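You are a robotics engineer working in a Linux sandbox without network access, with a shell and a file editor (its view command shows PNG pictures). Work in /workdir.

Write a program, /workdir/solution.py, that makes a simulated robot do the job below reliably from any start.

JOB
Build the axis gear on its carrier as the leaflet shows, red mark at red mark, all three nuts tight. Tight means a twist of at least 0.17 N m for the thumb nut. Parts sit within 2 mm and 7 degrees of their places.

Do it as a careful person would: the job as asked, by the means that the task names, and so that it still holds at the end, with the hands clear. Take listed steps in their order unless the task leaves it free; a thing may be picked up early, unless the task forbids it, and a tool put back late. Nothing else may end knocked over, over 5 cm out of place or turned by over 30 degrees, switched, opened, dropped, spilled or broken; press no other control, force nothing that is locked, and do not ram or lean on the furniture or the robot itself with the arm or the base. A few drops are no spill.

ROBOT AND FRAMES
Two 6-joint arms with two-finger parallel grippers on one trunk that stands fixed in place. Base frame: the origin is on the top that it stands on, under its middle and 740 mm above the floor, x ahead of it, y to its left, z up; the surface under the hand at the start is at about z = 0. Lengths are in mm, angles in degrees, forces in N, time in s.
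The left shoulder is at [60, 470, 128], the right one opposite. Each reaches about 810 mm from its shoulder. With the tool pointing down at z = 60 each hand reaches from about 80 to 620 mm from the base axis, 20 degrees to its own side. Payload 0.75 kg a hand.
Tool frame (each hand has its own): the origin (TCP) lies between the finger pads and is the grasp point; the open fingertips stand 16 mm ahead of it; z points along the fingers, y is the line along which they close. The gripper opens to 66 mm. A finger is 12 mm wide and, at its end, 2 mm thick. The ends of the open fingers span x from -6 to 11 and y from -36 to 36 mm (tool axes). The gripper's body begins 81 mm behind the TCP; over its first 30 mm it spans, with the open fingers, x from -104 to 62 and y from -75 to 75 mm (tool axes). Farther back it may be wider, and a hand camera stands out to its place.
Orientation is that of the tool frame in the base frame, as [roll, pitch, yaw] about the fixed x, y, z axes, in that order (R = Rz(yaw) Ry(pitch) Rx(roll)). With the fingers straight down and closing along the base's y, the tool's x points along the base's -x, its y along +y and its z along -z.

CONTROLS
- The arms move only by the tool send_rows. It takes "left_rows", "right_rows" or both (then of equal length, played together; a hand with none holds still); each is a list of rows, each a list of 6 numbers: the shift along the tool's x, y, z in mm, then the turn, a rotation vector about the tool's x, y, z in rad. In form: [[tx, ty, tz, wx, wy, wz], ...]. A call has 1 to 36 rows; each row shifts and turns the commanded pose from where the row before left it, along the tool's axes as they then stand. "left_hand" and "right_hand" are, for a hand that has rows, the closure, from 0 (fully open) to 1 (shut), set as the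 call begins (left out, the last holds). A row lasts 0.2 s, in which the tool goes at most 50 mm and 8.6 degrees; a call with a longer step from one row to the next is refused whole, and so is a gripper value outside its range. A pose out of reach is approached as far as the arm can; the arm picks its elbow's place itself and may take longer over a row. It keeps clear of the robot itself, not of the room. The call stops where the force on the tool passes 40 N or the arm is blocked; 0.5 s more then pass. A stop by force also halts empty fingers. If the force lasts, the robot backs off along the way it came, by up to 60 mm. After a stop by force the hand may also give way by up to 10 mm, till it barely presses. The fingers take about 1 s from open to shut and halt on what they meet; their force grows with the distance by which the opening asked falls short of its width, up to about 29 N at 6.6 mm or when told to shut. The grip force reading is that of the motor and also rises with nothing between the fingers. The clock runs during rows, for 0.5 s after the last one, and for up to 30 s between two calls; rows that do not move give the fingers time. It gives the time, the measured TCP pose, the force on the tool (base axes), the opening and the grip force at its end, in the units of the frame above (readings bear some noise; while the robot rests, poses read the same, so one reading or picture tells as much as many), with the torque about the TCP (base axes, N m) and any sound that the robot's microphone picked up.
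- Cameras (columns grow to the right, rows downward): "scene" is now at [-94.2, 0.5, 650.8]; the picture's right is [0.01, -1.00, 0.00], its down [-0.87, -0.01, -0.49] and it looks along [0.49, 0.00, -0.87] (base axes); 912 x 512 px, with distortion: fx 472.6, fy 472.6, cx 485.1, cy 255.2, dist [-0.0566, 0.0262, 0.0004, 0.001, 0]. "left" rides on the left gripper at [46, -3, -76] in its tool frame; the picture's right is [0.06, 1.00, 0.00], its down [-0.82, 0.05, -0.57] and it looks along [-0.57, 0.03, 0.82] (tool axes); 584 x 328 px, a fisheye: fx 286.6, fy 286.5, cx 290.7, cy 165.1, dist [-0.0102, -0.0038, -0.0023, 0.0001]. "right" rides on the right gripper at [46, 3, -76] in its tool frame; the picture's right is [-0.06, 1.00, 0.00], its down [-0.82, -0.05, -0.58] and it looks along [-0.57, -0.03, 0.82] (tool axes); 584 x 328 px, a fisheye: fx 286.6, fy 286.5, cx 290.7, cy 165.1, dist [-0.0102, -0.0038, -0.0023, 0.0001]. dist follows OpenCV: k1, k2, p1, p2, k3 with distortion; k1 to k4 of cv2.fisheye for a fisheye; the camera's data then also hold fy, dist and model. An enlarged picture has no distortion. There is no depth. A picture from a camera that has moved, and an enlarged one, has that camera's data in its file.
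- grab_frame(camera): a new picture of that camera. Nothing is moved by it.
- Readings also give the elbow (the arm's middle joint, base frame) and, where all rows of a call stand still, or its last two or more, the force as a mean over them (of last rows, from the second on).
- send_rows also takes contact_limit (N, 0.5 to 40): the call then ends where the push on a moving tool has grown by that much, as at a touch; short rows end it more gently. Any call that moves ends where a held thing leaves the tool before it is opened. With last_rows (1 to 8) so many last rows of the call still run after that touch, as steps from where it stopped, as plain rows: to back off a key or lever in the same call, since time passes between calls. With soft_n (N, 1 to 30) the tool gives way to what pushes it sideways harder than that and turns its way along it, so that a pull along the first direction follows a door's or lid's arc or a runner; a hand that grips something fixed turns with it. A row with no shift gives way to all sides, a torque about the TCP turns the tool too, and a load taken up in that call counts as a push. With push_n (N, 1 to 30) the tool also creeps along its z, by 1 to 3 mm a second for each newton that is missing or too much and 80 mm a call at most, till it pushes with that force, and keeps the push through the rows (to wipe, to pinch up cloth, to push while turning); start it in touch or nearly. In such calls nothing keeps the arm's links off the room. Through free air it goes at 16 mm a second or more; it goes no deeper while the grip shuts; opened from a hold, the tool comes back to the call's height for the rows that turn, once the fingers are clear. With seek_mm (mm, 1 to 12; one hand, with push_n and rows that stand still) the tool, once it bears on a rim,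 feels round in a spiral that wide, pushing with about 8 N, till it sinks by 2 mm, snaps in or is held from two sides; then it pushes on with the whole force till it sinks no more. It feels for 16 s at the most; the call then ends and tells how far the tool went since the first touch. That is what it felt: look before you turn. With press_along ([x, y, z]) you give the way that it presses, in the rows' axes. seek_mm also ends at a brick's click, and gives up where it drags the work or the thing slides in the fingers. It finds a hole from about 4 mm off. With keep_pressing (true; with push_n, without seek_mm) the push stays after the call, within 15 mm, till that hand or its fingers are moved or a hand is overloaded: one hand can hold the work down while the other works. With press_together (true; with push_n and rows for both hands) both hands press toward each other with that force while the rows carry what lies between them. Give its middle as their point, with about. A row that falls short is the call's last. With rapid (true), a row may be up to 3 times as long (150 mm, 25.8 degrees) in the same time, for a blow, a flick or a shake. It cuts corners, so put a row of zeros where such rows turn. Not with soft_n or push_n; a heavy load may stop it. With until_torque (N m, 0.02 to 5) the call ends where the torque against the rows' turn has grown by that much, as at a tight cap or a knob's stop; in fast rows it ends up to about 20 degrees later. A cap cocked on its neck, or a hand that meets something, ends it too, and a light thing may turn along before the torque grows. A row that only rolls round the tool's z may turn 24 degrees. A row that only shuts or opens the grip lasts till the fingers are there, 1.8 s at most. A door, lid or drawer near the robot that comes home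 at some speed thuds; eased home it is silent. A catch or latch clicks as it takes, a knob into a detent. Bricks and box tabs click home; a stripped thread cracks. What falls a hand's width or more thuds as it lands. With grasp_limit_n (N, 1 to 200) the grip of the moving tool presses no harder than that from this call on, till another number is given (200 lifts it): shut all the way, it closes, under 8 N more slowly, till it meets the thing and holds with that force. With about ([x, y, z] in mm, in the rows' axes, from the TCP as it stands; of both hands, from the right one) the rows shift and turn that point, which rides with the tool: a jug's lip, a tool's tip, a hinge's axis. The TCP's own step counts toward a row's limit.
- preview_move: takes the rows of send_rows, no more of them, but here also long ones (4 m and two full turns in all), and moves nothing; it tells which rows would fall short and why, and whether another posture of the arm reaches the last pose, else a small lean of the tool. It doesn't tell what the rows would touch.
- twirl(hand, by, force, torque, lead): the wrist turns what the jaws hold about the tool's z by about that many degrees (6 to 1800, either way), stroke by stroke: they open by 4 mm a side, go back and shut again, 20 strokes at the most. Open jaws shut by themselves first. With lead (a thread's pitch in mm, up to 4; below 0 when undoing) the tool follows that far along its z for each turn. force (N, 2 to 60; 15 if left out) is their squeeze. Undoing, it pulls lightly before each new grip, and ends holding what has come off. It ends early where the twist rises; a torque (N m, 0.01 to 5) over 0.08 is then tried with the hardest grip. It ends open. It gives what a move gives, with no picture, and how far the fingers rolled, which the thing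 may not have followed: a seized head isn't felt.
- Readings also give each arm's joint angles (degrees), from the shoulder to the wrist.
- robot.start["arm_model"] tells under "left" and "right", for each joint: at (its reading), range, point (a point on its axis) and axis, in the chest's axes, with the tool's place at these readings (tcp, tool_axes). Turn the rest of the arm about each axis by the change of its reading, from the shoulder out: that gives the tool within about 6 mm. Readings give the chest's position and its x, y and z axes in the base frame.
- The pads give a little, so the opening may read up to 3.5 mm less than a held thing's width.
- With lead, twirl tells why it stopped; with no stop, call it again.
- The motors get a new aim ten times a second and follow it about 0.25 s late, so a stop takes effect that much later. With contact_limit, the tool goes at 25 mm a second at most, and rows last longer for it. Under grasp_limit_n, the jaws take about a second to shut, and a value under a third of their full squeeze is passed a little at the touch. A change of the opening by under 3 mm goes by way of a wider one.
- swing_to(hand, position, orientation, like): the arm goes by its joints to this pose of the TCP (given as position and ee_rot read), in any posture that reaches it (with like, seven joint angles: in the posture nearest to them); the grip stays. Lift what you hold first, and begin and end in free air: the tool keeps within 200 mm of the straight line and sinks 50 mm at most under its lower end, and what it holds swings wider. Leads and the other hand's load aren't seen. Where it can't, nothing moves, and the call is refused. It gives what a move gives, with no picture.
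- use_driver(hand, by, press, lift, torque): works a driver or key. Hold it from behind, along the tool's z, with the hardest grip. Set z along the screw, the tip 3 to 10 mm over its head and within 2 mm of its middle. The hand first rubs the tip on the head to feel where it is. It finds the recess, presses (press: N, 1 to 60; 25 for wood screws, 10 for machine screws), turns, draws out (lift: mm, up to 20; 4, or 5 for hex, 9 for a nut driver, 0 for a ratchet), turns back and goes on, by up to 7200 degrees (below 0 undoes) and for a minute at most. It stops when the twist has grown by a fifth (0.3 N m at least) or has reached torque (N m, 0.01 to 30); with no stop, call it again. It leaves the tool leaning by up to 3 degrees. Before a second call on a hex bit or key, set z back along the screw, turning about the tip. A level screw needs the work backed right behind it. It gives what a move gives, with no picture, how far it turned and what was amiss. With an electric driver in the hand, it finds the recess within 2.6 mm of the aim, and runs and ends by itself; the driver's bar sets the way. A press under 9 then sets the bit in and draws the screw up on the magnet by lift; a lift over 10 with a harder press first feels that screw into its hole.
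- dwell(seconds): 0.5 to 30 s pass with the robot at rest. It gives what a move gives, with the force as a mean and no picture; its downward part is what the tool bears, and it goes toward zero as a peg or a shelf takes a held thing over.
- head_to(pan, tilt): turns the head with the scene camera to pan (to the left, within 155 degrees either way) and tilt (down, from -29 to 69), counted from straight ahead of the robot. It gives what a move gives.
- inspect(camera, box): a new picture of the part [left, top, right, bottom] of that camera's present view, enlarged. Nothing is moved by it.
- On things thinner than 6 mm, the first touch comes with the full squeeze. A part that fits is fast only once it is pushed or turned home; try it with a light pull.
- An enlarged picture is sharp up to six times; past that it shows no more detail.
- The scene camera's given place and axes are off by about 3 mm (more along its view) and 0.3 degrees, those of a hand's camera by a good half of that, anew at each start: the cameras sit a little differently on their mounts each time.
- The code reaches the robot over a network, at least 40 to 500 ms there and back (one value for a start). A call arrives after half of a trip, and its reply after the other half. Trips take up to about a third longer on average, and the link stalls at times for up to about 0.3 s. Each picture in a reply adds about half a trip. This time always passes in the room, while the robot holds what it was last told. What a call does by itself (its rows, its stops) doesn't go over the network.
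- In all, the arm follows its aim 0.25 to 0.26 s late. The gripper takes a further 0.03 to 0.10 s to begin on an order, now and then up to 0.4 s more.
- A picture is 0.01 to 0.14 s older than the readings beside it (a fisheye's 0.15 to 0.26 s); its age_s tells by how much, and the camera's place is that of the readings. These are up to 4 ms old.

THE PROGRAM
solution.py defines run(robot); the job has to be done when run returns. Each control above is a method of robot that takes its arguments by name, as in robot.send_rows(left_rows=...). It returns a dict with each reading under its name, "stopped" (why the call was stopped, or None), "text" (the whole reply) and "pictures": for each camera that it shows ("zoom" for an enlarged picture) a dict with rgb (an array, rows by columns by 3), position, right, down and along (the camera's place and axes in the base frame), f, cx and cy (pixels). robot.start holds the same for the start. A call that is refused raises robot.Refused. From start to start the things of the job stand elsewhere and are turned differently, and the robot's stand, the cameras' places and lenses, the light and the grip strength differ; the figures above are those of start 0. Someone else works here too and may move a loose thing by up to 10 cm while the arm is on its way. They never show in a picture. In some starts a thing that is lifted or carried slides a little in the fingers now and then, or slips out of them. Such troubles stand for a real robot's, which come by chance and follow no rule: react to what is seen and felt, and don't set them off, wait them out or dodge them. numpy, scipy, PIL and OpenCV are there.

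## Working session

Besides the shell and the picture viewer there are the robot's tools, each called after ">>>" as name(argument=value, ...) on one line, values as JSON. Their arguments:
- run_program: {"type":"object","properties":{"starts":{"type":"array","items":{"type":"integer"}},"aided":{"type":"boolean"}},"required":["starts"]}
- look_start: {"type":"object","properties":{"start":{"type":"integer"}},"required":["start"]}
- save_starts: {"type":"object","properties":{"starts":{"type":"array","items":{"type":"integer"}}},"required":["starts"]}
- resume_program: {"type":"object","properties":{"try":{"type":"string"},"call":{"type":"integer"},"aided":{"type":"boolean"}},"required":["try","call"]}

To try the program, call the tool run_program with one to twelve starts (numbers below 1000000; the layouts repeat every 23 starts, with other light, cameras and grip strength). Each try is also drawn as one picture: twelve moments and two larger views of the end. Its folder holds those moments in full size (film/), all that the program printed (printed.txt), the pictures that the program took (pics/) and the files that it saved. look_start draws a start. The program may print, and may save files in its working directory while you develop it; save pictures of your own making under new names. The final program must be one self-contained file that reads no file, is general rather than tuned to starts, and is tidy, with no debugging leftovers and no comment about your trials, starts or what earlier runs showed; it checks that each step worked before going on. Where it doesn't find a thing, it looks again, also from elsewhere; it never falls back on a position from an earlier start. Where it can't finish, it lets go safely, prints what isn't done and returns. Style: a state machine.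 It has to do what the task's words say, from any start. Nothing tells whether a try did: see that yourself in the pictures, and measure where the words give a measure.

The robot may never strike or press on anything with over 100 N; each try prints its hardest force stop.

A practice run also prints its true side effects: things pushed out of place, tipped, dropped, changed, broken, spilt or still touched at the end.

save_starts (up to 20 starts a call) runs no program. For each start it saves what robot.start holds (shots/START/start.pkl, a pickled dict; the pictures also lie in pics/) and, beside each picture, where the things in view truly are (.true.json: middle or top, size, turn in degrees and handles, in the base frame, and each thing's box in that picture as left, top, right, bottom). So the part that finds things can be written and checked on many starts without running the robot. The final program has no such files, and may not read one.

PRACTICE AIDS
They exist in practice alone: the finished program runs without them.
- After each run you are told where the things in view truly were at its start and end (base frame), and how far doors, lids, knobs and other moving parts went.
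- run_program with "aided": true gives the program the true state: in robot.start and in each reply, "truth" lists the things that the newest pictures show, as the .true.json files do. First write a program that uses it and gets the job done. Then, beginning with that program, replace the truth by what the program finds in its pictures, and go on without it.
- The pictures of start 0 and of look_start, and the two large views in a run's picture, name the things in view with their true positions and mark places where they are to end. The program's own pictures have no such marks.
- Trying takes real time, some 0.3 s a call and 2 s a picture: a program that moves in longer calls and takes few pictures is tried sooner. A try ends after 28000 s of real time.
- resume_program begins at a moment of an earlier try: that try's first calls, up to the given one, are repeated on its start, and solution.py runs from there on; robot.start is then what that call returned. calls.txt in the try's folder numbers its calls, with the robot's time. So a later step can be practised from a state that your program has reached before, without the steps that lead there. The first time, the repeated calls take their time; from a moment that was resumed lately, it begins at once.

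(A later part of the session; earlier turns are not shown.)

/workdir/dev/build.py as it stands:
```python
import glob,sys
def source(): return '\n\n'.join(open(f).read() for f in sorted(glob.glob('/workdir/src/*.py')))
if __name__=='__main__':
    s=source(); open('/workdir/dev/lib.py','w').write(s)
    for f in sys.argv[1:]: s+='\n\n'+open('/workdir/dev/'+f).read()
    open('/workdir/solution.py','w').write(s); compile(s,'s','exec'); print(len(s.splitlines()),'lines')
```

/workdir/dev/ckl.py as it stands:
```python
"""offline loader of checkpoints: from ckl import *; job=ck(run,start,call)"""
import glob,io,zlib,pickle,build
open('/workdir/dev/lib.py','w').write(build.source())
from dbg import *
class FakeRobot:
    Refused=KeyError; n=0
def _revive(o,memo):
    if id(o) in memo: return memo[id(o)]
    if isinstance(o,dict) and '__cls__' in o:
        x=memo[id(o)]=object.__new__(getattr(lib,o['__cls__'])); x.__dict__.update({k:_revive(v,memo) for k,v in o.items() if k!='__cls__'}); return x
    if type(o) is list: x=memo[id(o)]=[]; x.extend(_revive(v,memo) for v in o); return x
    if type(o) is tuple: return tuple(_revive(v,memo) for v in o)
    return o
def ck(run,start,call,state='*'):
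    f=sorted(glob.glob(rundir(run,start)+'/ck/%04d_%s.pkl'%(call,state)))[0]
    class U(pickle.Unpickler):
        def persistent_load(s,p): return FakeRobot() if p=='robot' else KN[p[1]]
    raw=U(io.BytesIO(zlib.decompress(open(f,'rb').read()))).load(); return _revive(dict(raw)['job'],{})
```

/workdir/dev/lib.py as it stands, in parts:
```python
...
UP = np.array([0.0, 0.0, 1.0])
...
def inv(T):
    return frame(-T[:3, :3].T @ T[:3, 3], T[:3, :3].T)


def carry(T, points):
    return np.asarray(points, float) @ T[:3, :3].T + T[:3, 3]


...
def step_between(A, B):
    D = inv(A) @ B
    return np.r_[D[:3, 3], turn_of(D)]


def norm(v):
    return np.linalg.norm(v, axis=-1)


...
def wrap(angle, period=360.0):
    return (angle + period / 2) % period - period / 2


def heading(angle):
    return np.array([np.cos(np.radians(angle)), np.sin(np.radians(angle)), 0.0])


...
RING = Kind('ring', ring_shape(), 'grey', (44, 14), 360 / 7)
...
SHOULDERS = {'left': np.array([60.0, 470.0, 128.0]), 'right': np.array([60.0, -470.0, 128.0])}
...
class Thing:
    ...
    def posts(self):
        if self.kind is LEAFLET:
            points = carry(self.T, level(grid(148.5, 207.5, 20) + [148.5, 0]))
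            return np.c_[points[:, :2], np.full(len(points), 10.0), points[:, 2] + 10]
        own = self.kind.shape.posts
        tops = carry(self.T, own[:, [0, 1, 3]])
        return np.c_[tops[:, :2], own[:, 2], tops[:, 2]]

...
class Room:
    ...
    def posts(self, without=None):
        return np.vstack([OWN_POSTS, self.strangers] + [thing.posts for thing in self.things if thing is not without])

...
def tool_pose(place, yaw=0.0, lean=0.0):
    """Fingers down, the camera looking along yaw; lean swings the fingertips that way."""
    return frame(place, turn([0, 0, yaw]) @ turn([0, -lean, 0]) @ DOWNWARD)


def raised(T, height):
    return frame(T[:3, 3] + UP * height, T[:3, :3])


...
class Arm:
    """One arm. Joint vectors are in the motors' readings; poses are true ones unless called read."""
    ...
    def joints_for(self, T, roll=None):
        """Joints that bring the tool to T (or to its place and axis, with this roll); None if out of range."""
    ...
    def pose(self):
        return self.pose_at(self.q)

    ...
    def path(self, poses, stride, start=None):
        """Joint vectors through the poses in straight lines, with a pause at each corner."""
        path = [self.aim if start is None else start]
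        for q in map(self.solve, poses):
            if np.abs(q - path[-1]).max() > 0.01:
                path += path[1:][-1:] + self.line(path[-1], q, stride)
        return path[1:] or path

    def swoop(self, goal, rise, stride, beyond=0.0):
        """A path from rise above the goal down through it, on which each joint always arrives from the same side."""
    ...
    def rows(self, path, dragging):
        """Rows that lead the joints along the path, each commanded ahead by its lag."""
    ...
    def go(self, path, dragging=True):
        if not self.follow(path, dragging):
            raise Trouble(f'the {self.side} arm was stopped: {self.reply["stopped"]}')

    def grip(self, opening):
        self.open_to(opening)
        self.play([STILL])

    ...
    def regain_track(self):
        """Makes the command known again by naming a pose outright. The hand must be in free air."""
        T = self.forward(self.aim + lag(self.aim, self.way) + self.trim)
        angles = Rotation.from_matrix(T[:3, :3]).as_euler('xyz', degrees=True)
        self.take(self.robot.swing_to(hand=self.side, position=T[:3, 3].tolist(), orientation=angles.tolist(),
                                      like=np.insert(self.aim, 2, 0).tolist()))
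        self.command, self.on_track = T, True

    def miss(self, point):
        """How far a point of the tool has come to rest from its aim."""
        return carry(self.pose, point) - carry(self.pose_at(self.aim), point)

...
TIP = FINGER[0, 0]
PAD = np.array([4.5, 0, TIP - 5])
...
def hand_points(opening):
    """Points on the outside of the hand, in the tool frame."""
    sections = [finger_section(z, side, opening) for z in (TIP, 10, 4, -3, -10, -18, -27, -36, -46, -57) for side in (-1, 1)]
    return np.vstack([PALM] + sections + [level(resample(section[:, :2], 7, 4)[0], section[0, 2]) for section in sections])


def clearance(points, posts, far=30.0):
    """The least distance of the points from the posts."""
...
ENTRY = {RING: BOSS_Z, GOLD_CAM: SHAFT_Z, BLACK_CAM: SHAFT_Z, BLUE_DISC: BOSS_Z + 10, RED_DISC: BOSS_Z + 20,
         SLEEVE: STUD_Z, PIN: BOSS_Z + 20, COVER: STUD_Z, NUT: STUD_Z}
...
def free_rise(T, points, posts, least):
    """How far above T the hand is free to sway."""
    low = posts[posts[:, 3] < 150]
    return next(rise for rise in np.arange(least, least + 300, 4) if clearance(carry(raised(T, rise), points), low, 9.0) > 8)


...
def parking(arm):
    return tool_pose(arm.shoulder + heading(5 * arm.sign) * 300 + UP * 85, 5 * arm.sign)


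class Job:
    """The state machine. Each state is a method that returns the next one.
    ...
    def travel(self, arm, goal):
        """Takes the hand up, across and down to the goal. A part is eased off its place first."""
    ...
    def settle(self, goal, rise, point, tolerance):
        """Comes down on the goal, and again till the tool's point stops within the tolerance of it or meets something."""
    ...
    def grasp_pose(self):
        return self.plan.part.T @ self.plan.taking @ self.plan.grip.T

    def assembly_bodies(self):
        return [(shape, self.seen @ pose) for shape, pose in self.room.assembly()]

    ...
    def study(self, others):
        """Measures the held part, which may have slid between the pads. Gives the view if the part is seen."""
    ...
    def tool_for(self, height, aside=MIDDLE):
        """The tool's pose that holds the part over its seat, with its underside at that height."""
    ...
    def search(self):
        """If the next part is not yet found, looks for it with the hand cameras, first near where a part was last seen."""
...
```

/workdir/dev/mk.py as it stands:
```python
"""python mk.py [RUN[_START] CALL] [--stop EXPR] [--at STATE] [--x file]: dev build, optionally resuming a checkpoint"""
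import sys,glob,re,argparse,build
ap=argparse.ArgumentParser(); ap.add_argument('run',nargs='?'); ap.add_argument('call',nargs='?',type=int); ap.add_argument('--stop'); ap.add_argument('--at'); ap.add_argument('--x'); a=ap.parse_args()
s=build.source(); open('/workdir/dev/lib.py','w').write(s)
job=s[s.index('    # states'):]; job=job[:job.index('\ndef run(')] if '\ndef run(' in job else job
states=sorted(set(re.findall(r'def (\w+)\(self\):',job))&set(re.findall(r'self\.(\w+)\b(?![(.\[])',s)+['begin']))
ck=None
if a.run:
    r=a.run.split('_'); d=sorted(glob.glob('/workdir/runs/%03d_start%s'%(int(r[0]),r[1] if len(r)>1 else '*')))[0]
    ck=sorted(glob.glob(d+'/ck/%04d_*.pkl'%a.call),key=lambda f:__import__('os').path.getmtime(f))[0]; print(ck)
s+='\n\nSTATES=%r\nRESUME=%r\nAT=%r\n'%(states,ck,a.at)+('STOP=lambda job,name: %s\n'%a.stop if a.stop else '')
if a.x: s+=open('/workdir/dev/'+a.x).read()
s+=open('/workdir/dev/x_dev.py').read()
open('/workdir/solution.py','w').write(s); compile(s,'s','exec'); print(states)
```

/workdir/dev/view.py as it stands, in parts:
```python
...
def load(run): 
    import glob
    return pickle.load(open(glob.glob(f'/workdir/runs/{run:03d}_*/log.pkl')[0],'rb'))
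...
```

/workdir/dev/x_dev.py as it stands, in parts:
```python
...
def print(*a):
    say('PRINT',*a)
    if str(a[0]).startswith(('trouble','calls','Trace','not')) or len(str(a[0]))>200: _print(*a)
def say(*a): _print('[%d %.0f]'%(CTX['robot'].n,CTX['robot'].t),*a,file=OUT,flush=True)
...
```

View /tmp/a.png

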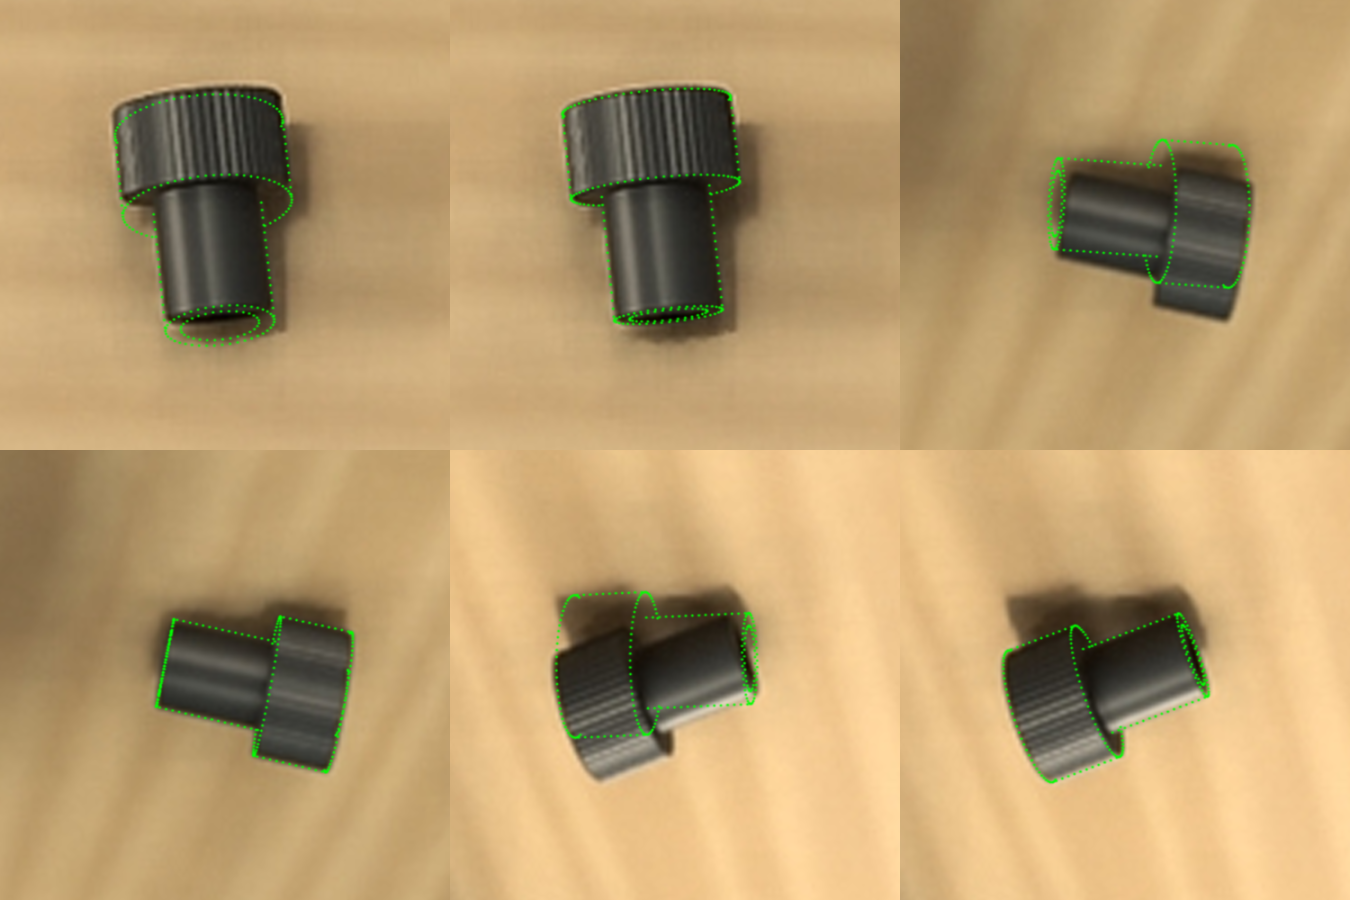

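```bash
cd /workdir/dev; grep -n "==\|TEXT\|best\|grip \|PRINT" ../runs/021_start125/trace.txt | awk -F'[][ ]' '$2>=533 && $2<=720' | cut -c1-330 | head -90
```

```text
982:[533 981]   grip 0 -> 0.0 17.7
984:[533 981] PRINT trouble: injected drop
985:[533 981] == recover thumb nut
986:[534 982]   grip 33 -> 33.1 0.0
987:[534 982] == survey thumb nut
1011:[549 986] == calibrate thumb nut
1012:[549 986] == search thumb nut
1013:[549 986] == choose thumb nut
1014:[549 986] == approach thumb nut right lean 0 cost 5.8  thumb nut [ 114.5  -296.38    0.  ]
1016:[552 1005]     best thumb nut share 0.68 n 167 [ 1.1  -1.68 -0.55  0.01 -0.01  0.  ] rivals 
1017:[552 1005] == grasp thumb nut
1019:[554 1009]   grip 0 -> 20.8 22.0
1020:[554 1009] == bring thumb nut
1022:[557 1014]     best thumb nut share 0.67 n 114 [ 0.25 -0.19 -1.81 -0.14 -0.29  0.  ] rivals 0.30@13 0.31@10
1024:[557 1014] == insert thumb nut
1027:[560 1019]     best thumb nut share 0.65 n 112 [ 0.11 -0.11 -0.06 -0.13  0.    0.  ] rivals 0.26@14 0.32@12
1031:[563 1024]     best thumb nut share 0.62 n 113 [-0.19 -0.28  0.16 -0.12  0.23  0.  ] rivals 0.29@16 0.50@1
1034:[563 1024] == screw thumb nut
1084:[588 1101] == tighten thumb nut
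1090:[592 1109] == tighten thumb nut
1099:[597 1121] == tighten thumb nut
1107:[601 1130] == release thumb nut
1108:[602 1132]   grip 28.8 -> 28.5 0.1
1109:[603 1133] == check thumb nut
1112:[605 1134]     best thumb nut share 0.64 n 168 [-0.82  0.4  -0.28 -0.14  0.02 -0.  ] rivals 0.59@1
1114:[605 1134] == choose thumb nut
1115:[605 1134] == approach thumb nut right lean 0 cost 1.8  thumb nut [ 416.68 -473.1     0.  ]
1117:[608 1140]     best thumb nut share 0.61 n 168 [ 0.07  1.19 -0.64 -0.02 -0.01 -0.  ] rivals 
1118:[608 1140] == grasp thumb nut
1120:[610 1145]   grip 0 -> 20.5 22.2
1121:[610 1145] == bring thumb nut
1123:[613 1151]     best thumb nut share 0.69 n 111 [-0.4  -0.34  0.44  0.03  0.06  0.  ] rivals 0.25@16 0.35@12
1125:[613 1151] == insert thumb nut
1129:[617 1158]     best thumb nut share 0.71 n 108 [-0.19  0.32  0.5   0.08 -0.08 -0.  ] rivals 0.23@15 0.50@1
1133:[620 1164]     best thumb nut share 0.65 n 109 [ 0.16 -0.06  0.03  0.25  0.05 -0.  ] rivals 0.29@15 0.49@1
1136:[620 1164] == screw thumb nut
1200:[652 1243] == tighten thumb nut
1206:[655 1250] == release thumb nut
1207:[656 1251]   grip 28.8 -> 29.0 0.0
1208:[657 1253] == check thumb nut
1211:[659 1254]     best thumb nut share 0.56 n 165 [-0.45  0.53  0.03  0.05 -0.26 -0.  ] rivals 0.35@3 0.30@9
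1213:[659 1254] == choose thumb nut
1214:[659 1254] == approach thumb nut right lean -41 cost 29.8 relay [ 420. -330.    0.] inverted thumb nut [ 432.94 -256.8     0.  ]
1216:[662 1261]     best inverted thumb nut share 0.51 n 227 [ 0.98 -1.09  0.51 -0.06 -0.02  0.  ] rivals 0.50@1
1217:[662 1261] == grasp thumb nut
1220:[665 1268]   grip 0 -> 20.5 22.1
1221:[665 1268] PRINT trouble: the grip missed the inverted thumb nut
1222:[665 1268] == recover thumb nut
1223:[666 1269]   grip 30 -> 30.2 0.1
1224:[666 1269] == survey thumb nut
1243:[681 1273] == calibrate thumb nut
1244:[681 1273] == search thumb nut
1245:[681 1273] == choose thumb nut
1246:[681 1273] == approach thumb nut right lean 50 cost 31.4 relay [ 157.5 -330.     0. ] inverted thumb nut [ 431.59 -256.54    0.  ]
1248:[684 1295]     best inverted thumb nut share 0.50 n 199 [ 0.84 -0.62  0.45  0.01 -0.06 -0.  ] rivals 0.31@3
1249:[684 1295] == grasp thumb nut
1252:[687 1303]   grip 0 -> 12.5 21.7
1253:[687 1303] == set_down thumb nut
1255:[690 1310]     best inverted thumb nut share 0.62 n 155 [ 0.83  0.14  0.41 -0.21 -1.08  0.  ] rivals 0.47@1
1256:[692 1314]   grip 30 -> 27.9 0.0
1257:[693 1316] == choose thumb nut
1258:[693 1316] == approach thumb nut right lean -33 cost 11.2 relay [ 420. -330.    0.] lying thumb nut [ 157.5 -330.     0. ]
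1260:[696 1322]     best lying thumb nut share 0.64 n 214 [-10.49   1.28   0.41   0.    -0.    -0.39] rivals 0.21@12 0.29@6
1261:[696 1322] == grasp thumb nut
1262:[697 1325]   TEXT send_rows None | right hand out of reach, approached as far as the arm can: row 8 (row 8: the arm would meet the robot's body; short by 7.0 mm and 0.0 degrees) / right joints allow a turn about the tool's z of: [130.0, -210.0]
1263:[697 1325] PRINT trouble: the right arm was stopped: None
1264:[697 1325] == recover thumb nut
1265:[698 1326]   grip 34.8 -> 34.8 0.2
1266:[698 1326] == survey thumb nut
1280:[715 1332] == calibrate thumb nut
1281:[715 1332] == search thumb nut
1282:[715 1332] == choose thumb nut
1283:[715 1332] == approach thumb nut right lean -33 cost 15.3 relay [ 420. -330.    0.] lying thumb nut [ 151.41 -322.25    0.  ]
1285:[718 1352]     best lying thumb nut share 0.61 n 215 [-1.2  -1.94  0.48  0.    0.04  0.03] rivals 
1286:[718 1352] == grasp thumb nut
1287:[719 1355]   TEXT send_rows None | right hand out of reach, approached as far as the arm can: row 8 (row 8: the arm would meet the robot's body; short by 4.0 mm and 0.0 degrees) / right joints allow a turn about the tool's z of: [140.0, -210.0]
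1288:[719 1355] PRINT trouble: the right arm was stopped: None
1289:[719 1355] == recover thumb nut
1290:[720 1356]   grip 34.8 -> 34.8 0.1
1291:[720 1356] == survey thumb nut
```

```bash
cd /workdir/dev; grep -h "robot's body" ../runs/0*/trace.txt | cut -c1-220 | sort | uniq -c | sort -rn | head -30; python - <<'E'
from ckl import *
for st,call,state in ((125,696,'grasp'),(125,718,'grasp'),(125,740,'grasp'),(125,762,'grasp')):
    j=ck(21,st,call,state); a=j.arm; T=j.grasp_pose(); q=a.joints_for(T)
    print(st,call,j.plan.grip.lean,T[:3,3]-a.shoulder*[1,1,0],'z',T[:3,2],'x',T[:3,0],'q',q,'room',clearance(carry(T,hand_points(j.plan.grip.opening)),j.room.posts(j.plan.part)))
E
grep -n "== \|TEXT" ../runs/021_start136/trace.txt | tail -32 | head -12 | cut -c1-300
```

```text
      1 [873 1564]   TEXT send_rows None | right hand out of reach, approached as far as the arm can: row 8 (row 8: the arm would meet the robot's body; short by 5.0 mm and 0.0 degrees) / right joints allow a turn about the tool
      1 [851 1533]   TEXT send_rows None | right hand out of reach, approached as far as the arm can: row 8 (row 8: the arm would meet the robot's body; short by 4.0 mm and 0.0 degrees) / right joints allow a turn about the tool
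      1 [829 1503]   TEXT send_rows None | right hand out of reach, approached as far as the arm can: row 8 (row 8: the arm would meet the robot's body; short by 5.0 mm and 0.0 degrees) / right joints allow a turn about the tool
      1 [807 1473]   TEXT send_rows None | right hand out of reach, approached as far as the arm can: row 8 (row 8: the arm would meet the robot's body; short by 4.0 mm and 0.0 degrees) / right joints allow a turn about the tool
      1 [785 1444]   TEXT send_rows None | right hand out of reach, approached as far as the arm can: row 8 (row 8: the arm would meet the robot's body; short by 5.0 mm and 0.0 degrees) / right joints allow a turn about the tool
      1 [763 1414]   TEXT send_rows None | right hand out of reach, approached as far as the arm can: row 8 (row 8: the arm would meet the robot's body; short by 6.0 mm and 0.0 degrees) / right joints allow a turn about the tool
      1 [741 1384]   TEXT send_rows None | right hand out of reach, approached as far as the arm can: row 8 (row 8: the arm would meet the robot's body; short by 5.0 mm and 0.0 degrees) / right joints allow a turn about the tool
      1 [719 1355]   TEXT send_rows None | right hand out of reach, approached as far as the arm can: row 8 (row 8: the arm would meet the robot's body; short by 4.0 mm and 0.0 degrees) / right joints allow a turn about the tool
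      1 [697 1325]   TEXT send_rows None | right hand out of reach, approached as far as the arm can: row 8 (row 8: the arm would meet the robot's body; short by 7.0 mm and 0.0 degrees) / right joints allow a turn about the tool
      1 [300 480]   TEXT send_rows None | right hand out of reach, approached as far as the arm can: row 9 (row 9: the arm would meet the robot's body; short by 4.0 mm and 0.0 degrees) / right joints allow a turn about the tool'
      1 [294 470]   TEXT send_rows None | right hand out of reach, approached as far as the arm can: row 9 (row 9: the arm would meet the robot's body; short by 4.0 mm and 0.0 degrees) / right joints allow a turn about the tool'
      1 [288 460]   TEXT send_rows None | right hand out of reach, approached as far as the arm can: row 9 (row 9: the arm would meet the robot's body; short by 3.0 mm and 0.0 degrees) / right joints allow a turn about the tool'
      1 [282 450]   TEXT send_rows None | right hand out of reach, approached as far as the arm can: row 9 (row 9: the arm would meet the robot's body; short by 5.0 mm and 0.0 degrees) / right joints allow a turn about the tool'
      1 [276 440]   TEXT send_rows None | right hand out of reach, approached as far as the arm can: row 9 (row 9: the arm would meet the robot's body; short by 4.0 mm and 0.0 degrees) / right joints allow a turn about the tool'
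      1 [270 430]   TEXT send_rows None | right hand out of reach, approached as far as the arm can: row 9 (row 9: the arm would meet the robot's body; short by 4.0 mm and 0.0 degrees) / right joints allow a turn about the tool'
      1 [264 420]   TEXT send_rows None | right hand out of reach, approached as far as the arm can: row 9 (row 9: the arm would meet the robot's body; short by 4.0 mm and 0.0 degrees) / right joints allow a turn about the tool'
      1 [258 410]   TEXT send_rows None | right hand out of reach, approached as far as the arm can: row 9 (row 9: the arm would meet the robot's body; short by 3.0 mm and 0.0 degrees) / right joints allow a turn about the tool'
      1 [252 400]   TEXT send_rows None | right hand out of reach, approached as far as the arm can: row 9 (row 9: the arm would meet the robot's body; short by 4.0 mm and 0.0 degrees) / right joints allow a turn about the tool'
      1 [246 390]   TEXT send_rows None | right hand out of reach, approached as far as the arm can: row 9 (row 9: the arm would meet the robot's body; short by 4.0 mm and 0.0 degrees) / right joints allow a turn about the tool'
      1 [240 380]   TEXT send_rows None | right hand out of reach, approached as far as the arm can: row 9 (row 9: the arm would meet the robot's body; short by 4.0 mm and 0.0 degrees) / right joints allow a turn about the tool'
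      1 [234 370]   TEXT send_rows None | right hand out of reach, approached as far as the arm can: row 9 (row 9: the arm would meet the robot's body; short by 4.0 mm and 0.0 degrees) / right joints allow a turn about the tool'
125 696 -33 [102.13 138.21  17.47] z [-0.44  0.31 -0.84] x [-0.68  0.48  0.54] q [ 23.39  -3.46 149.48  30.64  59.95  34.7 ] room 14.263678481938559
125 718 -33 [101.82 138.02  17.54] z [-0.44  0.31 -0.84] x [-0.69  0.48  0.54] q [ 23.39  -3.52 149.54  30.62  59.96  34.69] room 14.333526418217058
125 740 -33 [102.1  138.01  17.44] z [-0.44  0.31 -0.84] x [-0.69  0.48  0.54] q [ 23.35  -3.46 149.49  30.6   59.96  34.66] room 14.22979958427403
125 762 -33 [102.13 137.89  17.37] z [-0.45  0.31 -0.84] x [-0.69  0.48  0.54] q [ 23.32  -3.44 149.49  30.59  59.95  34.62] room 14.160603029341154
444:[246 390]   TEXT send_rows None | right hand out of reach, approached as far as the arm can: row 9 (row 9: the arm would meet the robot's body; short by 4.0 mm and 0.0 degrees) / right joints allow a turn about the tool's z of: [230.0, -110.0]
446:[246 390] == recover sleeve
447:[246 390] == set_down sleeve
450:[252 400]   TEXT send_rows None | right hand out of reach, approached as far as the arm can: row 9 (row 9: the arm would meet the robot's body; short by 4.0 mm and 0.0 degrees) / right joints allow a turn about the tool's z of: [230.0, -110.0]
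452:[252 400] == recover sleeve
453:[252 400] == set_down sleeve
456:[258 410]   TEXT send_rows None | right hand out of reach, approached as far as the arm can: row 9 (row 9: the arm would meet the robot's body; short by 3.0 mm and 0.0 degrees) / right joints allow a turn about the tool's z of: [230.0, -110.0]
458:[258 410] == recover sleeve
459:[258 410] == set_down sleeve
462:[264 420]   TEXT send_rows None | right hand out of reach, approached as far as the arm can: row 9 (row 9: the arm would meet the robot's body; short by 4.0 mm and 0.0 degrees) / right joints allow a turn about the tool's z of: [230.0, -110.0]
464:[264 420] == recover sleeve
465:[264 420] == set_down sleeve
```

```bash
cd /workdir/dev; cat > x_probe.py <<'E'
import pickle,re,time
def run(robot):
    out=[]; t0=time.time()
    arms=[Arm(robot,s) for s in SHOULDERS]
    for arm in arms[::-1]:
        arm.regain_track(); arm.go(arm.path([parking(arm)],70.))
    for arm in arms[::-1]:
        for az in ((0,25,45,65,90) if arm.side=='right' else (0,45,90)):
            d=heading(az*arm.sign); S=arm.shoulder*[1,1,0]
            arm.go(arm.path([tool_pose(S+d*290+UP*120,az*arm.sign)],70.))
            for z in (18,30,50,80):
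                for yaw,lean in ((0,0),(90,0),(180,0),(-90,0),(0,-30),(180,30),(0,20),(180,-20)):
                    if arm.side=='left' and (z!=18 or yaw): continue
                    if z>30 and yaw: continue
                    Y=az*arm.sign+yaw-(10*arm.sign if yaw==180 else 0)
                    rs=[290,290]+list(range(230,65,-5))
                    poses=[tool_pose(S+d*290+UP*120,az*arm.sign+wrap(Y-az*arm.sign)/2)]+[tool_pose(S+d*r+UP*z,Y,lean) for r in rs[1:]]
                    cmd=arm.command; rows=[]
                    for T in poses:
                        s=step_between(cmd,T); rows.append([*map(float,s[:3]),*map(float,np.radians(s[3:]))]); cmd=T
                    rep=robot.preview_move(**{arm.side+'_rows':rows})
                    out.append((arm.side,az,z,yaw,lean,rs,rep['text']))
        arm.go(arm.path([parking(arm)],70.))
    pickle.dump(out,open('out.pkl','wb')); print(len(out),time.time()-t0); print(out[0][-1][:900])
E
python build.py x_probe.py
```

```text
1890 lines
```

>>> run_program(starts=[0])

```text
start 0: the program ran to its end; ended at 33 s after 133 calls; force stops 0; side effects: none; picture: runs/022_start0/film.png
truly, at the start (base frame, mm): pin ring middle [350.0, 157.0, 13.0], turned -92.0 degrees; gold cam middle [409.0, -5.0, 5.0], turned -87.0 degrees; blue disc middle [122.0, 256.0, 5.0], turned -166.0 degrees; black cam middle [471.0, 213.0, 5.0], turned 81.0 degrees; red disc middle [452.0, 343.0, 5.0], turned 131.0 degrees; ring pin middle [191.0, -48.0, 24.0], turned -143.0 degrees; ring pin middle [92.0, -285.0, 24.0], turned -79.0 degrees; ring pin middle [416.0, -45.0, 24.0], turned 2.0 degrees; ring pin middle [412.0, -426.0, 24.0], turned 140.0 degrees; ring pin middle [436.0, 48.0, 24.0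], turned -29.0 degrees; ring pin middle [243.0, 87.0, 24.0], turned -102.0 degrees; ring pin middle [184.0, -89.0, 24.0], turned -43.0 degrees; roller sleeve middle [378.0, -181.0, 17.0], turned -111.0 degrees; roller sleeve middle [114.0, 67.0, 17.0], turned -53.0 degrees; roller sleeve middle [159.0, -362.0, 17.0], turned 165.0 degrees; carrier cover middle [451.0, -180.0, 11.0], turned -66.0 degrees
truly, at the end (base frame, mm): pin ring middle [350.0, 157.0, 13.0], turned -92.0 degrees; gold cam middle [409.0, -5.0, 5.0], turned -87.0 degrees; blue disc middle [122.0, 256.0, 5.0], turned -166.0 degrees; black cam middle [471.0, 213.0, 5.0], turned 81.0 degrees; red disc middle [452.0, 343.0, 5.0], turned 131.0 degrees; ring pin middle [191.0, -48.0, 24.0], turned -143.0 degrees; ring pin middle [92.0, -285.0, 24.0], turned -79.0 degrees; ring pin middle [416.0, -45.0, 24.0], turned 2.0 degrees; ring pin middle [412.0, -426.0, 24.0], turned 140.0 degrees; ring pin middle [436.0, 48.0, 24.0], turned -29.0 degrees; ring pin middle [243.0, 87.0, 24.0], turned -102.0 degrees; ring pin middle [184.0, -89.0, 24.0], turned -43.0 degrees; roller sleeve middle [378.0, -181.0, 17.0], turned -111.0 degrees; roller sleeve middle [114.0, 67.0, 17.0], turned -53.0 degrees; roller sleeve middle [159.0, -362.0, 17.0], turned 165.0 degrees; carrier cover middle [451.0, -180.0, 11.0], turned -66.0 degrees
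119 93.10791659355164
right hand would fall short: row 22, 23, 24, 25, 26, 27, 28, 29, 30, 31, 32, 33, 34, 35 (row 22: the arm would meet the robot's body; short by 3.0 mm and 0.0 degrees; no clear posture reaches the last pose from here)
```

```bash
cd /workdir/dev; python - <<'E'
import pickle,re
out=pickle.load(open('../runs/022_start0/out.pkl','rb'))
last=None
for side,az,z,yaw,lean,rs,t in out:
    m=re.search(r'\(row (\d+): ([^;]*); short by ([\d.]+)',t)
    if (side,az,z)!=last: print(); print(side,az,'z',z,end=': '); last=(side,az,z)
    print('y%d/l%d='%(yaw,lean)+(('%d%s'%(([0]+rs)[int(m[1])-1]+float(m[3]),'' if 'body' in m[2] else '('+m[2][:12]+')')) if m else '-'),end='  ')
E
```

```text
right 0 z 18: y0/l0=143  y90/l0=177  y180/l0=166  y-90/l0=177  y0/l-30=122  y180/l30=131  y0/l20=201  y180/l-20=311  
right 0 z 30: y0/l0=143  y90/l0=177  y180/l0=149  y-90/l0=177  y0/l-30=127  y180/l30=131  y0/l20=197  y180/l-20=298  
right 0 z 50: y0/l0=134  y0/l-30=132  y0/l20=157  
right 0 z 80: y0/l0=128  y0/l-30=132  y0/l20=132  
right 25 z 18: y0/l0=142  y90/l0=182  y180/l0=167  y-90/l0=182  y0/l-30=123  y180/l30=126  y0/l20=209  y180/l-20=319  
right 25 z 30: y0/l0=142  y90/l0=181  y180/l0=144  y-90/l0=181  y0/l-30=128  y180/l30=126  y0/l20=202  y180/l-20=306  
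right 25 z 50: y0/l0=134  y0/l-30=134  y0/l20=154  
right 25 z 80: y0/l0=129  y0/l-30=134  y0/l20=132  
right 45 z 18: y0/l0=143  y90/l0=183  y180/l0=167  y-90/l0=182  y0/l-30=123  y180/l30=131  y0/l20=210  y180/l-20=317  
right 45 z 30: y0/l0=143  y90/l0=181  y180/l0=149  y-90/l0=181  y0/l-30=128  y180/l30=135  y0/l20=204  y180/l-20=304  
right 45 z 50: y0/l0=134  y0/l-30=134  y0/l20=154  
right 45 z 80: y0/l0=129  y0/l-30=134  y0/l20=132  
right 65 z 18: y0/l0=143  y90/l0=178  y180/l0=167  y-90/l0=177  y0/l-30=122  y180/l30=130  y0/l20=201  y180/l-20=305  
right 65 z 30: y0/l0=142  y90/l0=177  y180/l0=148  y-90/l0=177  y0/l-30=126  y180/l30=136  y0/l20=194  y180/l-20=237  
right 65 z 50: y0/l0=133  y0/l-30=133  y0/l20=154  
right 65 z 80: y0/l0=128  y0/l-30=133  y0/l20=131  
right 90 z 18: y0/l0=165  y90/l0=177  y180/l0=167  y-90/l0=177  y0/l-30=121  y180/l30=121  y0/l20=202  y180/l-20=318  
right 90 z 30: y0/l0=141  y90/l0=177  y180/l0=144  y-90/l0=177  y0/l-30=125  y180/l30=121  y0/l20=201  y180/l-20=306  
right 90 z 50: y0/l0=133  y0/l-30=132  y0/l20=156  
right 90 z 80: y0/l0=128  y0/l-30=132  y0/l20=133  
left 0 z 18: y0/l0=143  y0/l-30=122  y0/l20=200  
left 45 z 18: y0/l0=142  y0/l-30=123  y0/l20=210  
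left 90 z 18: y0/l0=140  y0/l-30=120  y0/l20=202  
```

```bash
cd /workdir/dev
cat > t43.py <<'E'
from ckl import *
import re,os
for d in sorted(glob.glob('/workdir/runs/0*_start*')):
    r=int(d.split('/')[-1][:3]); st=int(d.split('start')[-1])
    if r<17 or not os.path.exists(d+'/trace.txt'): continue
    T=open(d+'/trace.txt').read().splitlines(); out=[]; state=''
    for l in T:
        if '] ==' in l:
            state=l.split('==')[1].split()
            if len(state)>1 and state[1]!='ring': break
            if state[0]=='approach': out.append('\n      %s lean %s%s'%(state[2],state[4],' relay' if 'relay' in l else ''))
        if state and state[0]=='grasp' and 'miss' in l: z=re.search(r'miss \[(.*?)\]',l)[1].split(); out.append('m(%s)'%z[2])
        if 'grip 0' in l: out.append('w/F '+l.split('->')[1])
        if 'best ring' in l and state[0] in('bring','insert','set_down'):
            v=np.array(re.search(r'\[([^\]]*)\] rivals',l)[1].split(),float); out.append('%s[s%s z%.1f t%.1f]'%(state[0][0],l.split('share')[1].split()[0],v[2],norm(v[3:5])))
        if 'PRINT trouble' in l: out.append('!!'+l.split('trouble:')[1][-60:][:50])
    if out: print(r,st,' '.join(out).strip())
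E
python t43.py
```

```text
17 1 left lean 0 m(1.61) w/F  5.4 26.3 b[s0.64 z-2.0 t1.8] i[s0.62 z0.0 t0.2]
17 3 left lean 0 m(0.23) w/F  5.4 29.8 b[s0.69 z-0.2 t1.3] i[s0.71 z0.2 t0.3]
17 6 right lean 0 m(0.2) w/F  5.7 32.4 b[s0.38 z-1.2 t0.6] i[s0.45 z0.1 t0.7]
17 8 left lean 0 m(0.51) w/F  5.6 28.6 b[s0.66 z-1.6 t1.7] i[s0.67 z0.2 t0.2]
19 100 left lean 0 m(0.68) w/F  5.5 32.1 b[s0.65 z-0.7 t1.5] i[s0.65 z0.2 t0.2]
19 108 left lean 0 m(-0.26) w/F  5.1 29.5 b[s0.47 z-2.4 t1.6] i[s0.49 z0.3 t0.9] !! the ring sits badly 
      left lean 0 m(1.18) w/F  5.7 29.0 b[s0.56 z0.8 t2.5] i[s0.54 z-0.1 t0.4]
19 109 left lean 0 m(0.48) w/F  5.1 32.6 b[s0.56 z-6.2 t4.6] i[s0.60 z0.4 t0.9]
19 111 left lean 0 m(-0.52) w/F  5.3 31.6 b[s0.62 z0.1 t1.1] i[s0.63 z-0.1 t0.4]
20 115 left lean 0 m(0.33) w/F  5.9 22.6 b[s0.66 z-0.8 t2.1] i[s0.65 z0.4 t0.1]
20 117 left lean 0 m(0.3) m(0.22) w/F  5.4 23.9 b[s0.64 z-0.1 t1.3] i[s0.65 z-0.7 t0.1]
20 120 left lean 0 m(0.28) w/F  5.9 22.1 b[s0.52 z-3.2 t3.4] i[s0.48 z-0.1 t1.0]
20 122 left lean 0 m(0.99) m(1.31) w/F  5.5 25.6 !!ng left the tool; the commanded pose is now the me 
      left lean 0 m(0.99) w/F  5.6 24.8 b[s0.61 z-2.0 t2.6] i[s0.62 z-0.5 t0.2]
20 124 left lean 0 m(-0.57) w/F  5.5 33.4 b[s0.53 z-1.6 t2.3] i[s0.51 z0.4 t0.2]
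20 127 right lean 0 m(1.04) w/F  5.6 25.0 b[s0.70 z-2.5 t2.1] i[s0.69 z0.4 t0.1]
20 128 right lean 0 m(1.99) m(2.06) m(2.09) w/F  5.5 32.9 b[s0.53 z-2.0 t1.6] i[s0.56 z-0.5 t0.2] !! the ring sits badly 
      right lean 0 m(1.66) m(1.77) w/F  5.2 33.6 b[s0.70 z-2.1 t2.0] i[s0.69 z0.1 t0.1]
20 129 right lean 0 m(-0.39) w/F  5.4 33.3 b[s0.61 z-0.6 t0.8] i[s0.59 z-0.1 t0.2]
21 120 left lean 0 m(-0.31) w/F  5.8 21.3 b[s0.53 z-3.8 t3.9] i[s0.50 z0.9 t0.5]
21 122 left lean 0 m(0.6) m(1.42) w/F  5.5 24.6 !!ng left the tool; the commanded pose is now the me 
      left lean 0 m(-0.08) w/F  5.6 25.2 b[s0.59 z-2.1 t2.4] i[s0.56 z-0.0 t0.2]
21 125 left lean 0 m(0.13) w/F  5.5 21.7 b[s0.10 z0.3 t0.4] !! the ring is not seen in the hand !!ng left the tool; the commanded pose is now the me 
      left lean 0 m(-0.53) w/F  5.9 21.9 !!ng left the tool; the commanded pose is now the me 
      left lean 0 m(-0.05) w/F  5.4 21.9 b[s0.56 z-4.0 t4.8] i[s0.55 z-0.5 t0.6] i[s0.58 z-11.2 t6.8] !!ng left the tool; the commanded pose is now the me
21 126 left lean 0 m(-0.31) w/F  5.7 25.4 b[s0.52 z-2.5 t2.6] i[s0.51 z-0.0 t0.4]
21 130 left lean 0 m(0.93) w/F  5.4 33.2 b[s0.59 z-0.3 t1.3] i[s0.60 z0.4 t0.1]
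21 133 left lean 0 m(0.43) w/F  5.2 33.4 b[s0.67 z-1.1 t2.1] i[s0.66 z0.3 t0.3]
21 135 left lean 0 m(0.33) w/F  5.8 24.1 !!ng left the tool; the commanded pose is now the me !! no ring can be taken !! no ring can be taken !! no ring can be taken !! no ring can be taken !! no ring can be taken !! no ring can be taken !! no ring can be taken !! no ring can be taken !! no ring can be taken
21 136 left lean 0 m(0.54) w/F  5.4 33.1 b[s0.61 z-1.0 t2.3] i[s0.62 z0.1 t0.4]
```

```bash
cd /workdir/dev; cat > x_exp6.py <<'E'
import os
START=int(os.getcwd().split('start')[-1])
def PATCH0(job):
    todo=[(9.5,35),(13.5,35),(7.5,35),(13.5,20),(9.5,20),(13.5,35),(13.5,50),(9.5,35),(13.5,35)]
    oldg=Job.grasp
    def grasp(self):
        if not todo: raise SystemExit
        depth,speed=todo.pop(0); CTX['speed']=speed; CTX['depth']=depth
        arm,plan=self.arm,self.plan; grip,part=plan.grip,plan.part
        G=self.grasp_pose(); rise=free_rise(G,hand_points(grip.opening),self.room.posts(),grip.depth+10)
        self.settle(raised(G,max(0,9.5-depth)),rise,PAD,2.0)
        if depth>9.5: arm.go([arm.aim]+arm.path([raised(G,9.5-depth)],3.0))
        arm.miss(PAD)
        held=inv(arm.pose)@part.T@plan.taking; held[1,3]=inv(grip.T)[1,3]
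        arm.grip(0); self.held=held; home=part.T@plan.taking
        def tip(): return 25-carry(inv(self.held),np.array([4.5,0,TIP]))[2]
        d0=tip(); H=self.held
        old=Arm.path
        def path(a,poses,stride,start=None): return old(a,poses,speed if stride==35 else stride,start)
        Arm.path=path
        try:
            goal=self.tool_for(ENTRY[RING]); self.travel(arm,raised(goal,60)); v=self.study(self.assembly_bodies()); t1=norm(step_between(H,self.held)[3:5]); d1=tip(); w1=arm.width
            T=home@grip.T; self.travel(arm,raised(T,25)); v2=self.study([]); t2=norm(step_between(H,self.held)[3:5])
            say('RESULT depth %.1f speed %d: d0 %.1f tilt %.1f d %.1f w %.1f seen %s | tilt %.1f d %.1f w %.1f seen %s F %.1f'%(depth,speed,d0,t1,d1,w1,v is not None,t2,tip(),arm.width,v2 is not None,arm.reply[arm.side+'_grip_force']))
        except Trouble as e:
            say('RESULT depth %.1f speed %d: d0 %.1f FAIL'%(depth,speed,d0),str(e)[:70],arm.pose[:3,3]); raise
        finally: Arm.path=old
        T=home@inv(self.held); arm.go(arm.swoop(T,25,7.,beyond=1.5)); self.held=None; arm.grip(grip.opening); arm.go(arm.path([raised(T,30)],12.))
        return self.approach
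    grasp.__name__='grasp'; Job.grasp=grasp
    oc=Job.choose
    def choose(self):
        self.troubles=0
        if not any(t.kind is RING for t in self.room.loose): raise SystemExit
        return oc(self)
    choose.__name__='choose'; Job.choose=choose
    Job.search=lambda self: self.choose
E
python mk.py --x x_exp6.py
```

```text
['approach', 'begin', 'bring', 'calibrate', 'check', 'choose', 'finish', 'grasp', 'insert', 'let_go', 'recover', 'release', 'screw', 'search', 'set_down', 'survey', 'tighten']
```

>>> run_program(starts=[120,115,125,135])

```text
start 120: the program ran to its end; ended at 287 s after 160 calls; force stops 0; side effects: none; picture: runs/023_start120/film.png
truly, at the start (base frame, mm): pin ring middle [205.0, 231.0, 13.0], turned 103.0 degrees; gold cam middle [189.0, 103.0, 5.0], turned -79.0 degrees; blue disc middle [355.0, 193.0, 5.0], turned -86.0 degrees; black cam middle [103.0, 349.0, 5.0], turned -21.0 degrees; red disc middle [458.0, 350.0, 5.0], turned 10.0 degrees; ring pin middle [454.0, 44.0, 24.0], turned 148.0 degrees; ring pin middle [397.0, -214.0, 24.0], turned -36.0 degrees; ring pin middle [435.0, -73.0, 24.0], turned 147.0 degrees; ring pin middle [445.0, -354.0, 24.0], turned -37.0 degrees; ring pin middle [147.0, -148.0, 24.0], turned 174.0 degrees; ring pin middle [122.0, 36.0, 24.0], turned 48.0 degrees; ring pin middle [144.0, -219.0, 24.0], turned -111.0 degrees; roller sleeve middle [399.0, -354.0, 17.0], turned 61.0 degrees; roller sleeve middle [441.0, -179.0, 17.0], turned -93.0 degrees; roller sleeve middle [153.0, -33.0, 17.0], turned 31.0 degrees; carrier cover middle [552.0, -284.0, 11.0], turned -97.0 degrees
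truly, at the end (base frame, mm): pin ring middle [289.0, 76.0, 52.0], turned -54.0 degrees; gold cam middle [189.0, 103.0, 5.0], turned -79.0 degrees; blue disc middle [355.0, 193.0, 5.0], turned -86.0 degrees; black cam middle [103.0, 349.0, 5.0], turned -21.0 degrees; red disc middle [458.0, 350.0, 5.0], turned 10.0 degrees; ring pin middle [454.0, 44.0, 24.0], turned 148.0 degrees; ring pin middle [397.0, -214.0, 24.0], turned -36.0 degrees; ring pin middle [435.0, -73.0, 24.0], turned 147.0 degrees; ring pin middle [445.0, -354.0, 24.0], turned -37.0 degrees; ring pin middle [147.0, -148.0, 24.0], turned 174.0 degrees; ring pin middle [122.0, 36.0, 24.0], turned 48.0 degrees; ring pin middle [144.0, -219.0, 24.0], turned -111.0 degrees; roller sleeve middle [399.0, -354.0, 17.0], turned 61.0 degrees; roller sleeve middle [441.0, -179.0, 17.0], turned -93.0 degrees; roller sleeve middle [153.0, -33.0, 17.0], turned 31.0 degrees; carrier cover middle [552.0, -284.0, 11.0], turned -97.0 degrees
trouble: the left arm was stopped: stopped in row 10 (left hand): the held thing left the tool; the commanded pose is now the measured one
trouble: the ring is not where it was
trouble: the left arm was stopped: stopped in row 9 (left hand): the held thing left the tool; the commanded pose is now the measured one
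trouble: the left arm was stopped: stopped in row 15 (left hand): the held thing left the tool; the commanded pose is now the measured one
calls 160 real 497 s left 19

start 115: the program ran to its end; ended at 327 s after 194 calls; force stops 0; side effects: none; picture: runs/023_start115/film.png
truly, at the start (base frame, mm): pin ring middle [350.0, 157.0, 13.0], turned -92.0 degrees; gold cam middle [409.0, -5.0, 5.0], turned -87.0 degrees; blue disc middle [122.0, 256.0, 5.0], turned -166.0 degrees; black cam middle [471.0, 213.0, 5.0], turned 81.0 degrees; red disc middle [452.0, 343.0, 5.0], turned 131.0 degrees; ring pin middle [191.0, -48.0, 24.0], turned -143.0 degrees; ring pin middle [92.0, -285.0, 24.0], turned -79.0 degrees; ring pin middle [416.0, -45.0, 24.0], turned 2.0 degrees; ring pin middle [412.0, -426.0, 24.0], turned 140.0 degrees; ring pin middle [436.0, 48.0, 24.0], turned -29.0 degrees; ring pin middle [243.0, 87.0, 24.0], turned -102.0 degrees; ring pin middle [184.0, -89.0, 24.0], turned -43.0 degrees; roller sleeve middle [378.0, -181.0, 17.0], turned -111.0 degrees; roller sleeve middle [114.0, 67.0, 17.0], turned -53.0 degrees; roller sleeve middle [159.0, -362.0, 17.0], turned 165.0 degrees; carrier cover middle [451.0, -180.0, 11.0], turned -66.0 degrees
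truly, at the end (base frame, mm): pin ring middle [339.0, 138.0, 13.0], turned -70.0 degrees; gold cam middle [409.0, -5.0, 5.0], turned -87.0 degrees; blue disc middle [122.0, 256.0, 5.0], turned -166.0 degrees; black cam middle [471.0, 213.0, 5.0], turned 81.0 degrees; red disc middle [452.0, 343.0, 5.0], turned 131.0 degrees; ring pin middle [191.0, -48.0, 24.0], turned -143.0 degrees; ring pin middle [92.0, -285.0, 24.0], turned -79.0 degrees; ring pin middle [416.0, -45.0, 24.0], turned 2.0 degrees; ring pin middle [412.0, -426.0, 24.0], turned 140.0 degrees; ring pin middle [436.0, 48.0, 24.0], turned -29.0 degrees; ring pin middle [243.0, 87.0, 24.0], turned -102.0 degrees; ring pin middle [184.0, -89.0, 24.0], turned -43.0 degrees; roller sleeve middle [378.0, -181.0, 17.0], turned -111.0 degrees; roller sleeve middle [114.0, 67.0, 17.0], turned -53.0 degrees; roller sleeve middle [159.0, -362.0, 17.0], turned 165.0 degrees; carrier cover middle [451.0, -180.0, 11.0], turned -66.0 degrees
trouble: the left arm was stopped: stopped in row 11 (left hand): the held thing left the tool; the commanded pose is now the measured one
calls 194 real 507 s left 19

start 125: the program ran to its end; ended at 119 s after 77 calls; force stops 0; side effects: none; picture: runs/023_start125/film.png
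truly, at the start (base frame, mm): pin ring middle [329.0, 184.0, 13.0], turned -81.0 degrees; gold cam middle [148.0, -74.0, 5.0], turned 3.0 degrees; blue disc middle [67.0, 148.0, 5.0], turned -174.0 degrees; black cam middle [170.0, 171.0, 5.0], turned 30.0 degrees; red disc middle [302.0, 378.0, 5.0], turned -2.0 degrees; ring pin middle [240.0, -120.0, 24.0], turned 147.0 degrees; ring pin middle [386.0, -353.0, 24.0], turned 63.0 degrees; ring pin middle [179.0, -318.0, 24.0], turned 151.0 degrees; ring pin middle [376.0, -153.0, 24.0], turned 32.0 degrees; ring pin middle [367.0, -201.0, 24.0], turned 20.0 degrees; ring pin middle [175.0, -126.0, 24.0], turned -119.0 degrees; ring pin middle [430.0, -413.0, 24.0], turned 11.0 degrees; roller sleeve middle [424.0, -168.0, 17.0], turned -123.0 degrees; roller sleeve middle [173.0, 37.0, 17.0], turned 149.0 degrees; roller sleeve middle [477.0, -40.0, 17.0], turned 26.0 degrees; carrier cover middle [469.0, -322.0, 11.0], turned 21.0 degrees
truly, at the end (base frame, mm): pin ring middle [333.0, 73.0, 28.0], turned -92.0 degrees; gold cam middle [148.0, -74.0, 5.0], turned 3.0 degrees; blue disc middle [67.0, 148.0, 5.0], turned -174.0 degrees; black cam middle [170.0, 171.0, 5.0], turned 30.0 degrees; red disc middle [302.0, 378.0, 5.0], turned -2.0 degrees; ring pin middle [240.0, -120.0, 24.0], turned 147.0 degrees; ring pin middle [386.0, -353.0, 24.0], turned 63.0 degrees; ring pin middle [179.0, -318.0, 24.0], turned 151.0 degrees; ring pin middle [376.0, -153.0, 24.0], turned 32.0 degrees; ring pin middle [367.0, -201.0, 24.0], turned 20.0 degrees; ring pin middle [175.0, -126.0, 24.0], turned -119.0 degrees; ring pin middle [430.0, -413.0, 24.0], turned 11.0 degrees; roller sleeve middle [424.0, -168.0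, 17.0], turned -123.0 degrees; roller sleeve middle [173.0, 37.0, 17.0], turned 149.0 degrees; roller sleeve middle [477.0, -40.0, 17.0], turned 26.0 degrees; carrier cover middle [469.0, -322.0, 11.0], turned 21.0 degrees
trouble: the left arm was stopped: stopped in row 12 (left hand): the held thing left the tool; the commanded pose is now the measured one
calls 77 real 258 s left 19

start 135: the program ran to its end; ended at 167 s after 103 calls; force stops 0; side effects: none; picture: runs/023_start135/film.png
truly, at the start (base frame, mm): pin ring middle [257.0, 205.0, 13.0], turned 169.0 degrees; gold cam middle [111.0, 99.0, 5.0], turned -22.0 degrees; blue disc middle [439.0, 183.0, 5.0], turned 127.0 degrees; black cam middle [579.0, 305.0, 5.0], turned 75.0 degrees; red disc middle [320.0, 383.0, 5.0], turned 2.0 degrees; ring pin middle [412.0, -114.0, 24.0], turned -178.0 degrees; ring pin middle [503.0, -166.0, 24.0], turned 133.0 degrees; ring pin middle [454.0, -17.0, 24.0], turned 48.0 degrees; ring pin middle [398.0, -144.0, 24.0], turned 144.0 degrees; ring pin middle [102.0, -152.0, 24.0], turned -123.0 degrees; ring pin middle [352.0, -329.0, 24.0], turned -169.0 degrees; ring pin middle [174.0, 91.0, 24.0], turned 159.0 degrees; roller sleeve middle [191.0, 47.0, 17.0], turned 135.0 degrees; roller sleeve middle [397.0, -284.0, 17.0], turned 98.0 degrees; roller sleeve middle [142.0, -338.0, 17.0], turned -64.0 degrees; carrier cover middle [141.0, -73.0, 11.0], turned -26.0 degrees
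truly, at the end (base frame, mm): pin ring middle [305.0, 20.0, 31.0], turned -76.0 degrees; gold cam middle [111.0, 99.0, 5.0], turned -22.0 degrees; blue disc middle [439.0, 183.0, 5.0], turned 127.0 degrees; black cam middle [579.0, 305.0, 5.0], turned 75.0 degrees; red disc middle [320.0, 383.0, 5.0], turned 2.0 degrees; ring pin middle [412.0, -114.0, 24.0], turned -178.0 degrees; ring pin middle [503.0, -166.0, 24.0], turned 133.0 degrees; ring pin middle [454.0, -17.0, 24.0], turned 48.0 degrees; ring pin middle [398.0, -144.0, 24.0], turned 144.0 degrees; ring pin middle [102.0, -152.0, 24.0], turned -123.0 degrees; ring pin middle [352.0, -329.0, 24.0], turned -169.0 degrees; ring pin middle [174.0, 91.0, 24.0], turned 159.0 degrees; roller sleeve middle [191.0, 47.0, 17.0], turned 135.0 degrees; roller sleeve middle [397.0, -284.0, 17.0], turned 98.0 degrees; roller sleeve middle [142.0, -338.0, 17.0], turned -64.0 degrees; carrier cover middle [141.0, -73.0, 11.0], turned -26.0 degrees
trouble: the left arm was stopped: stopped in row 19 (left hand): the held thing left the tool; the commanded pose is now the measured one
calls 103 real 307 s left 19
```

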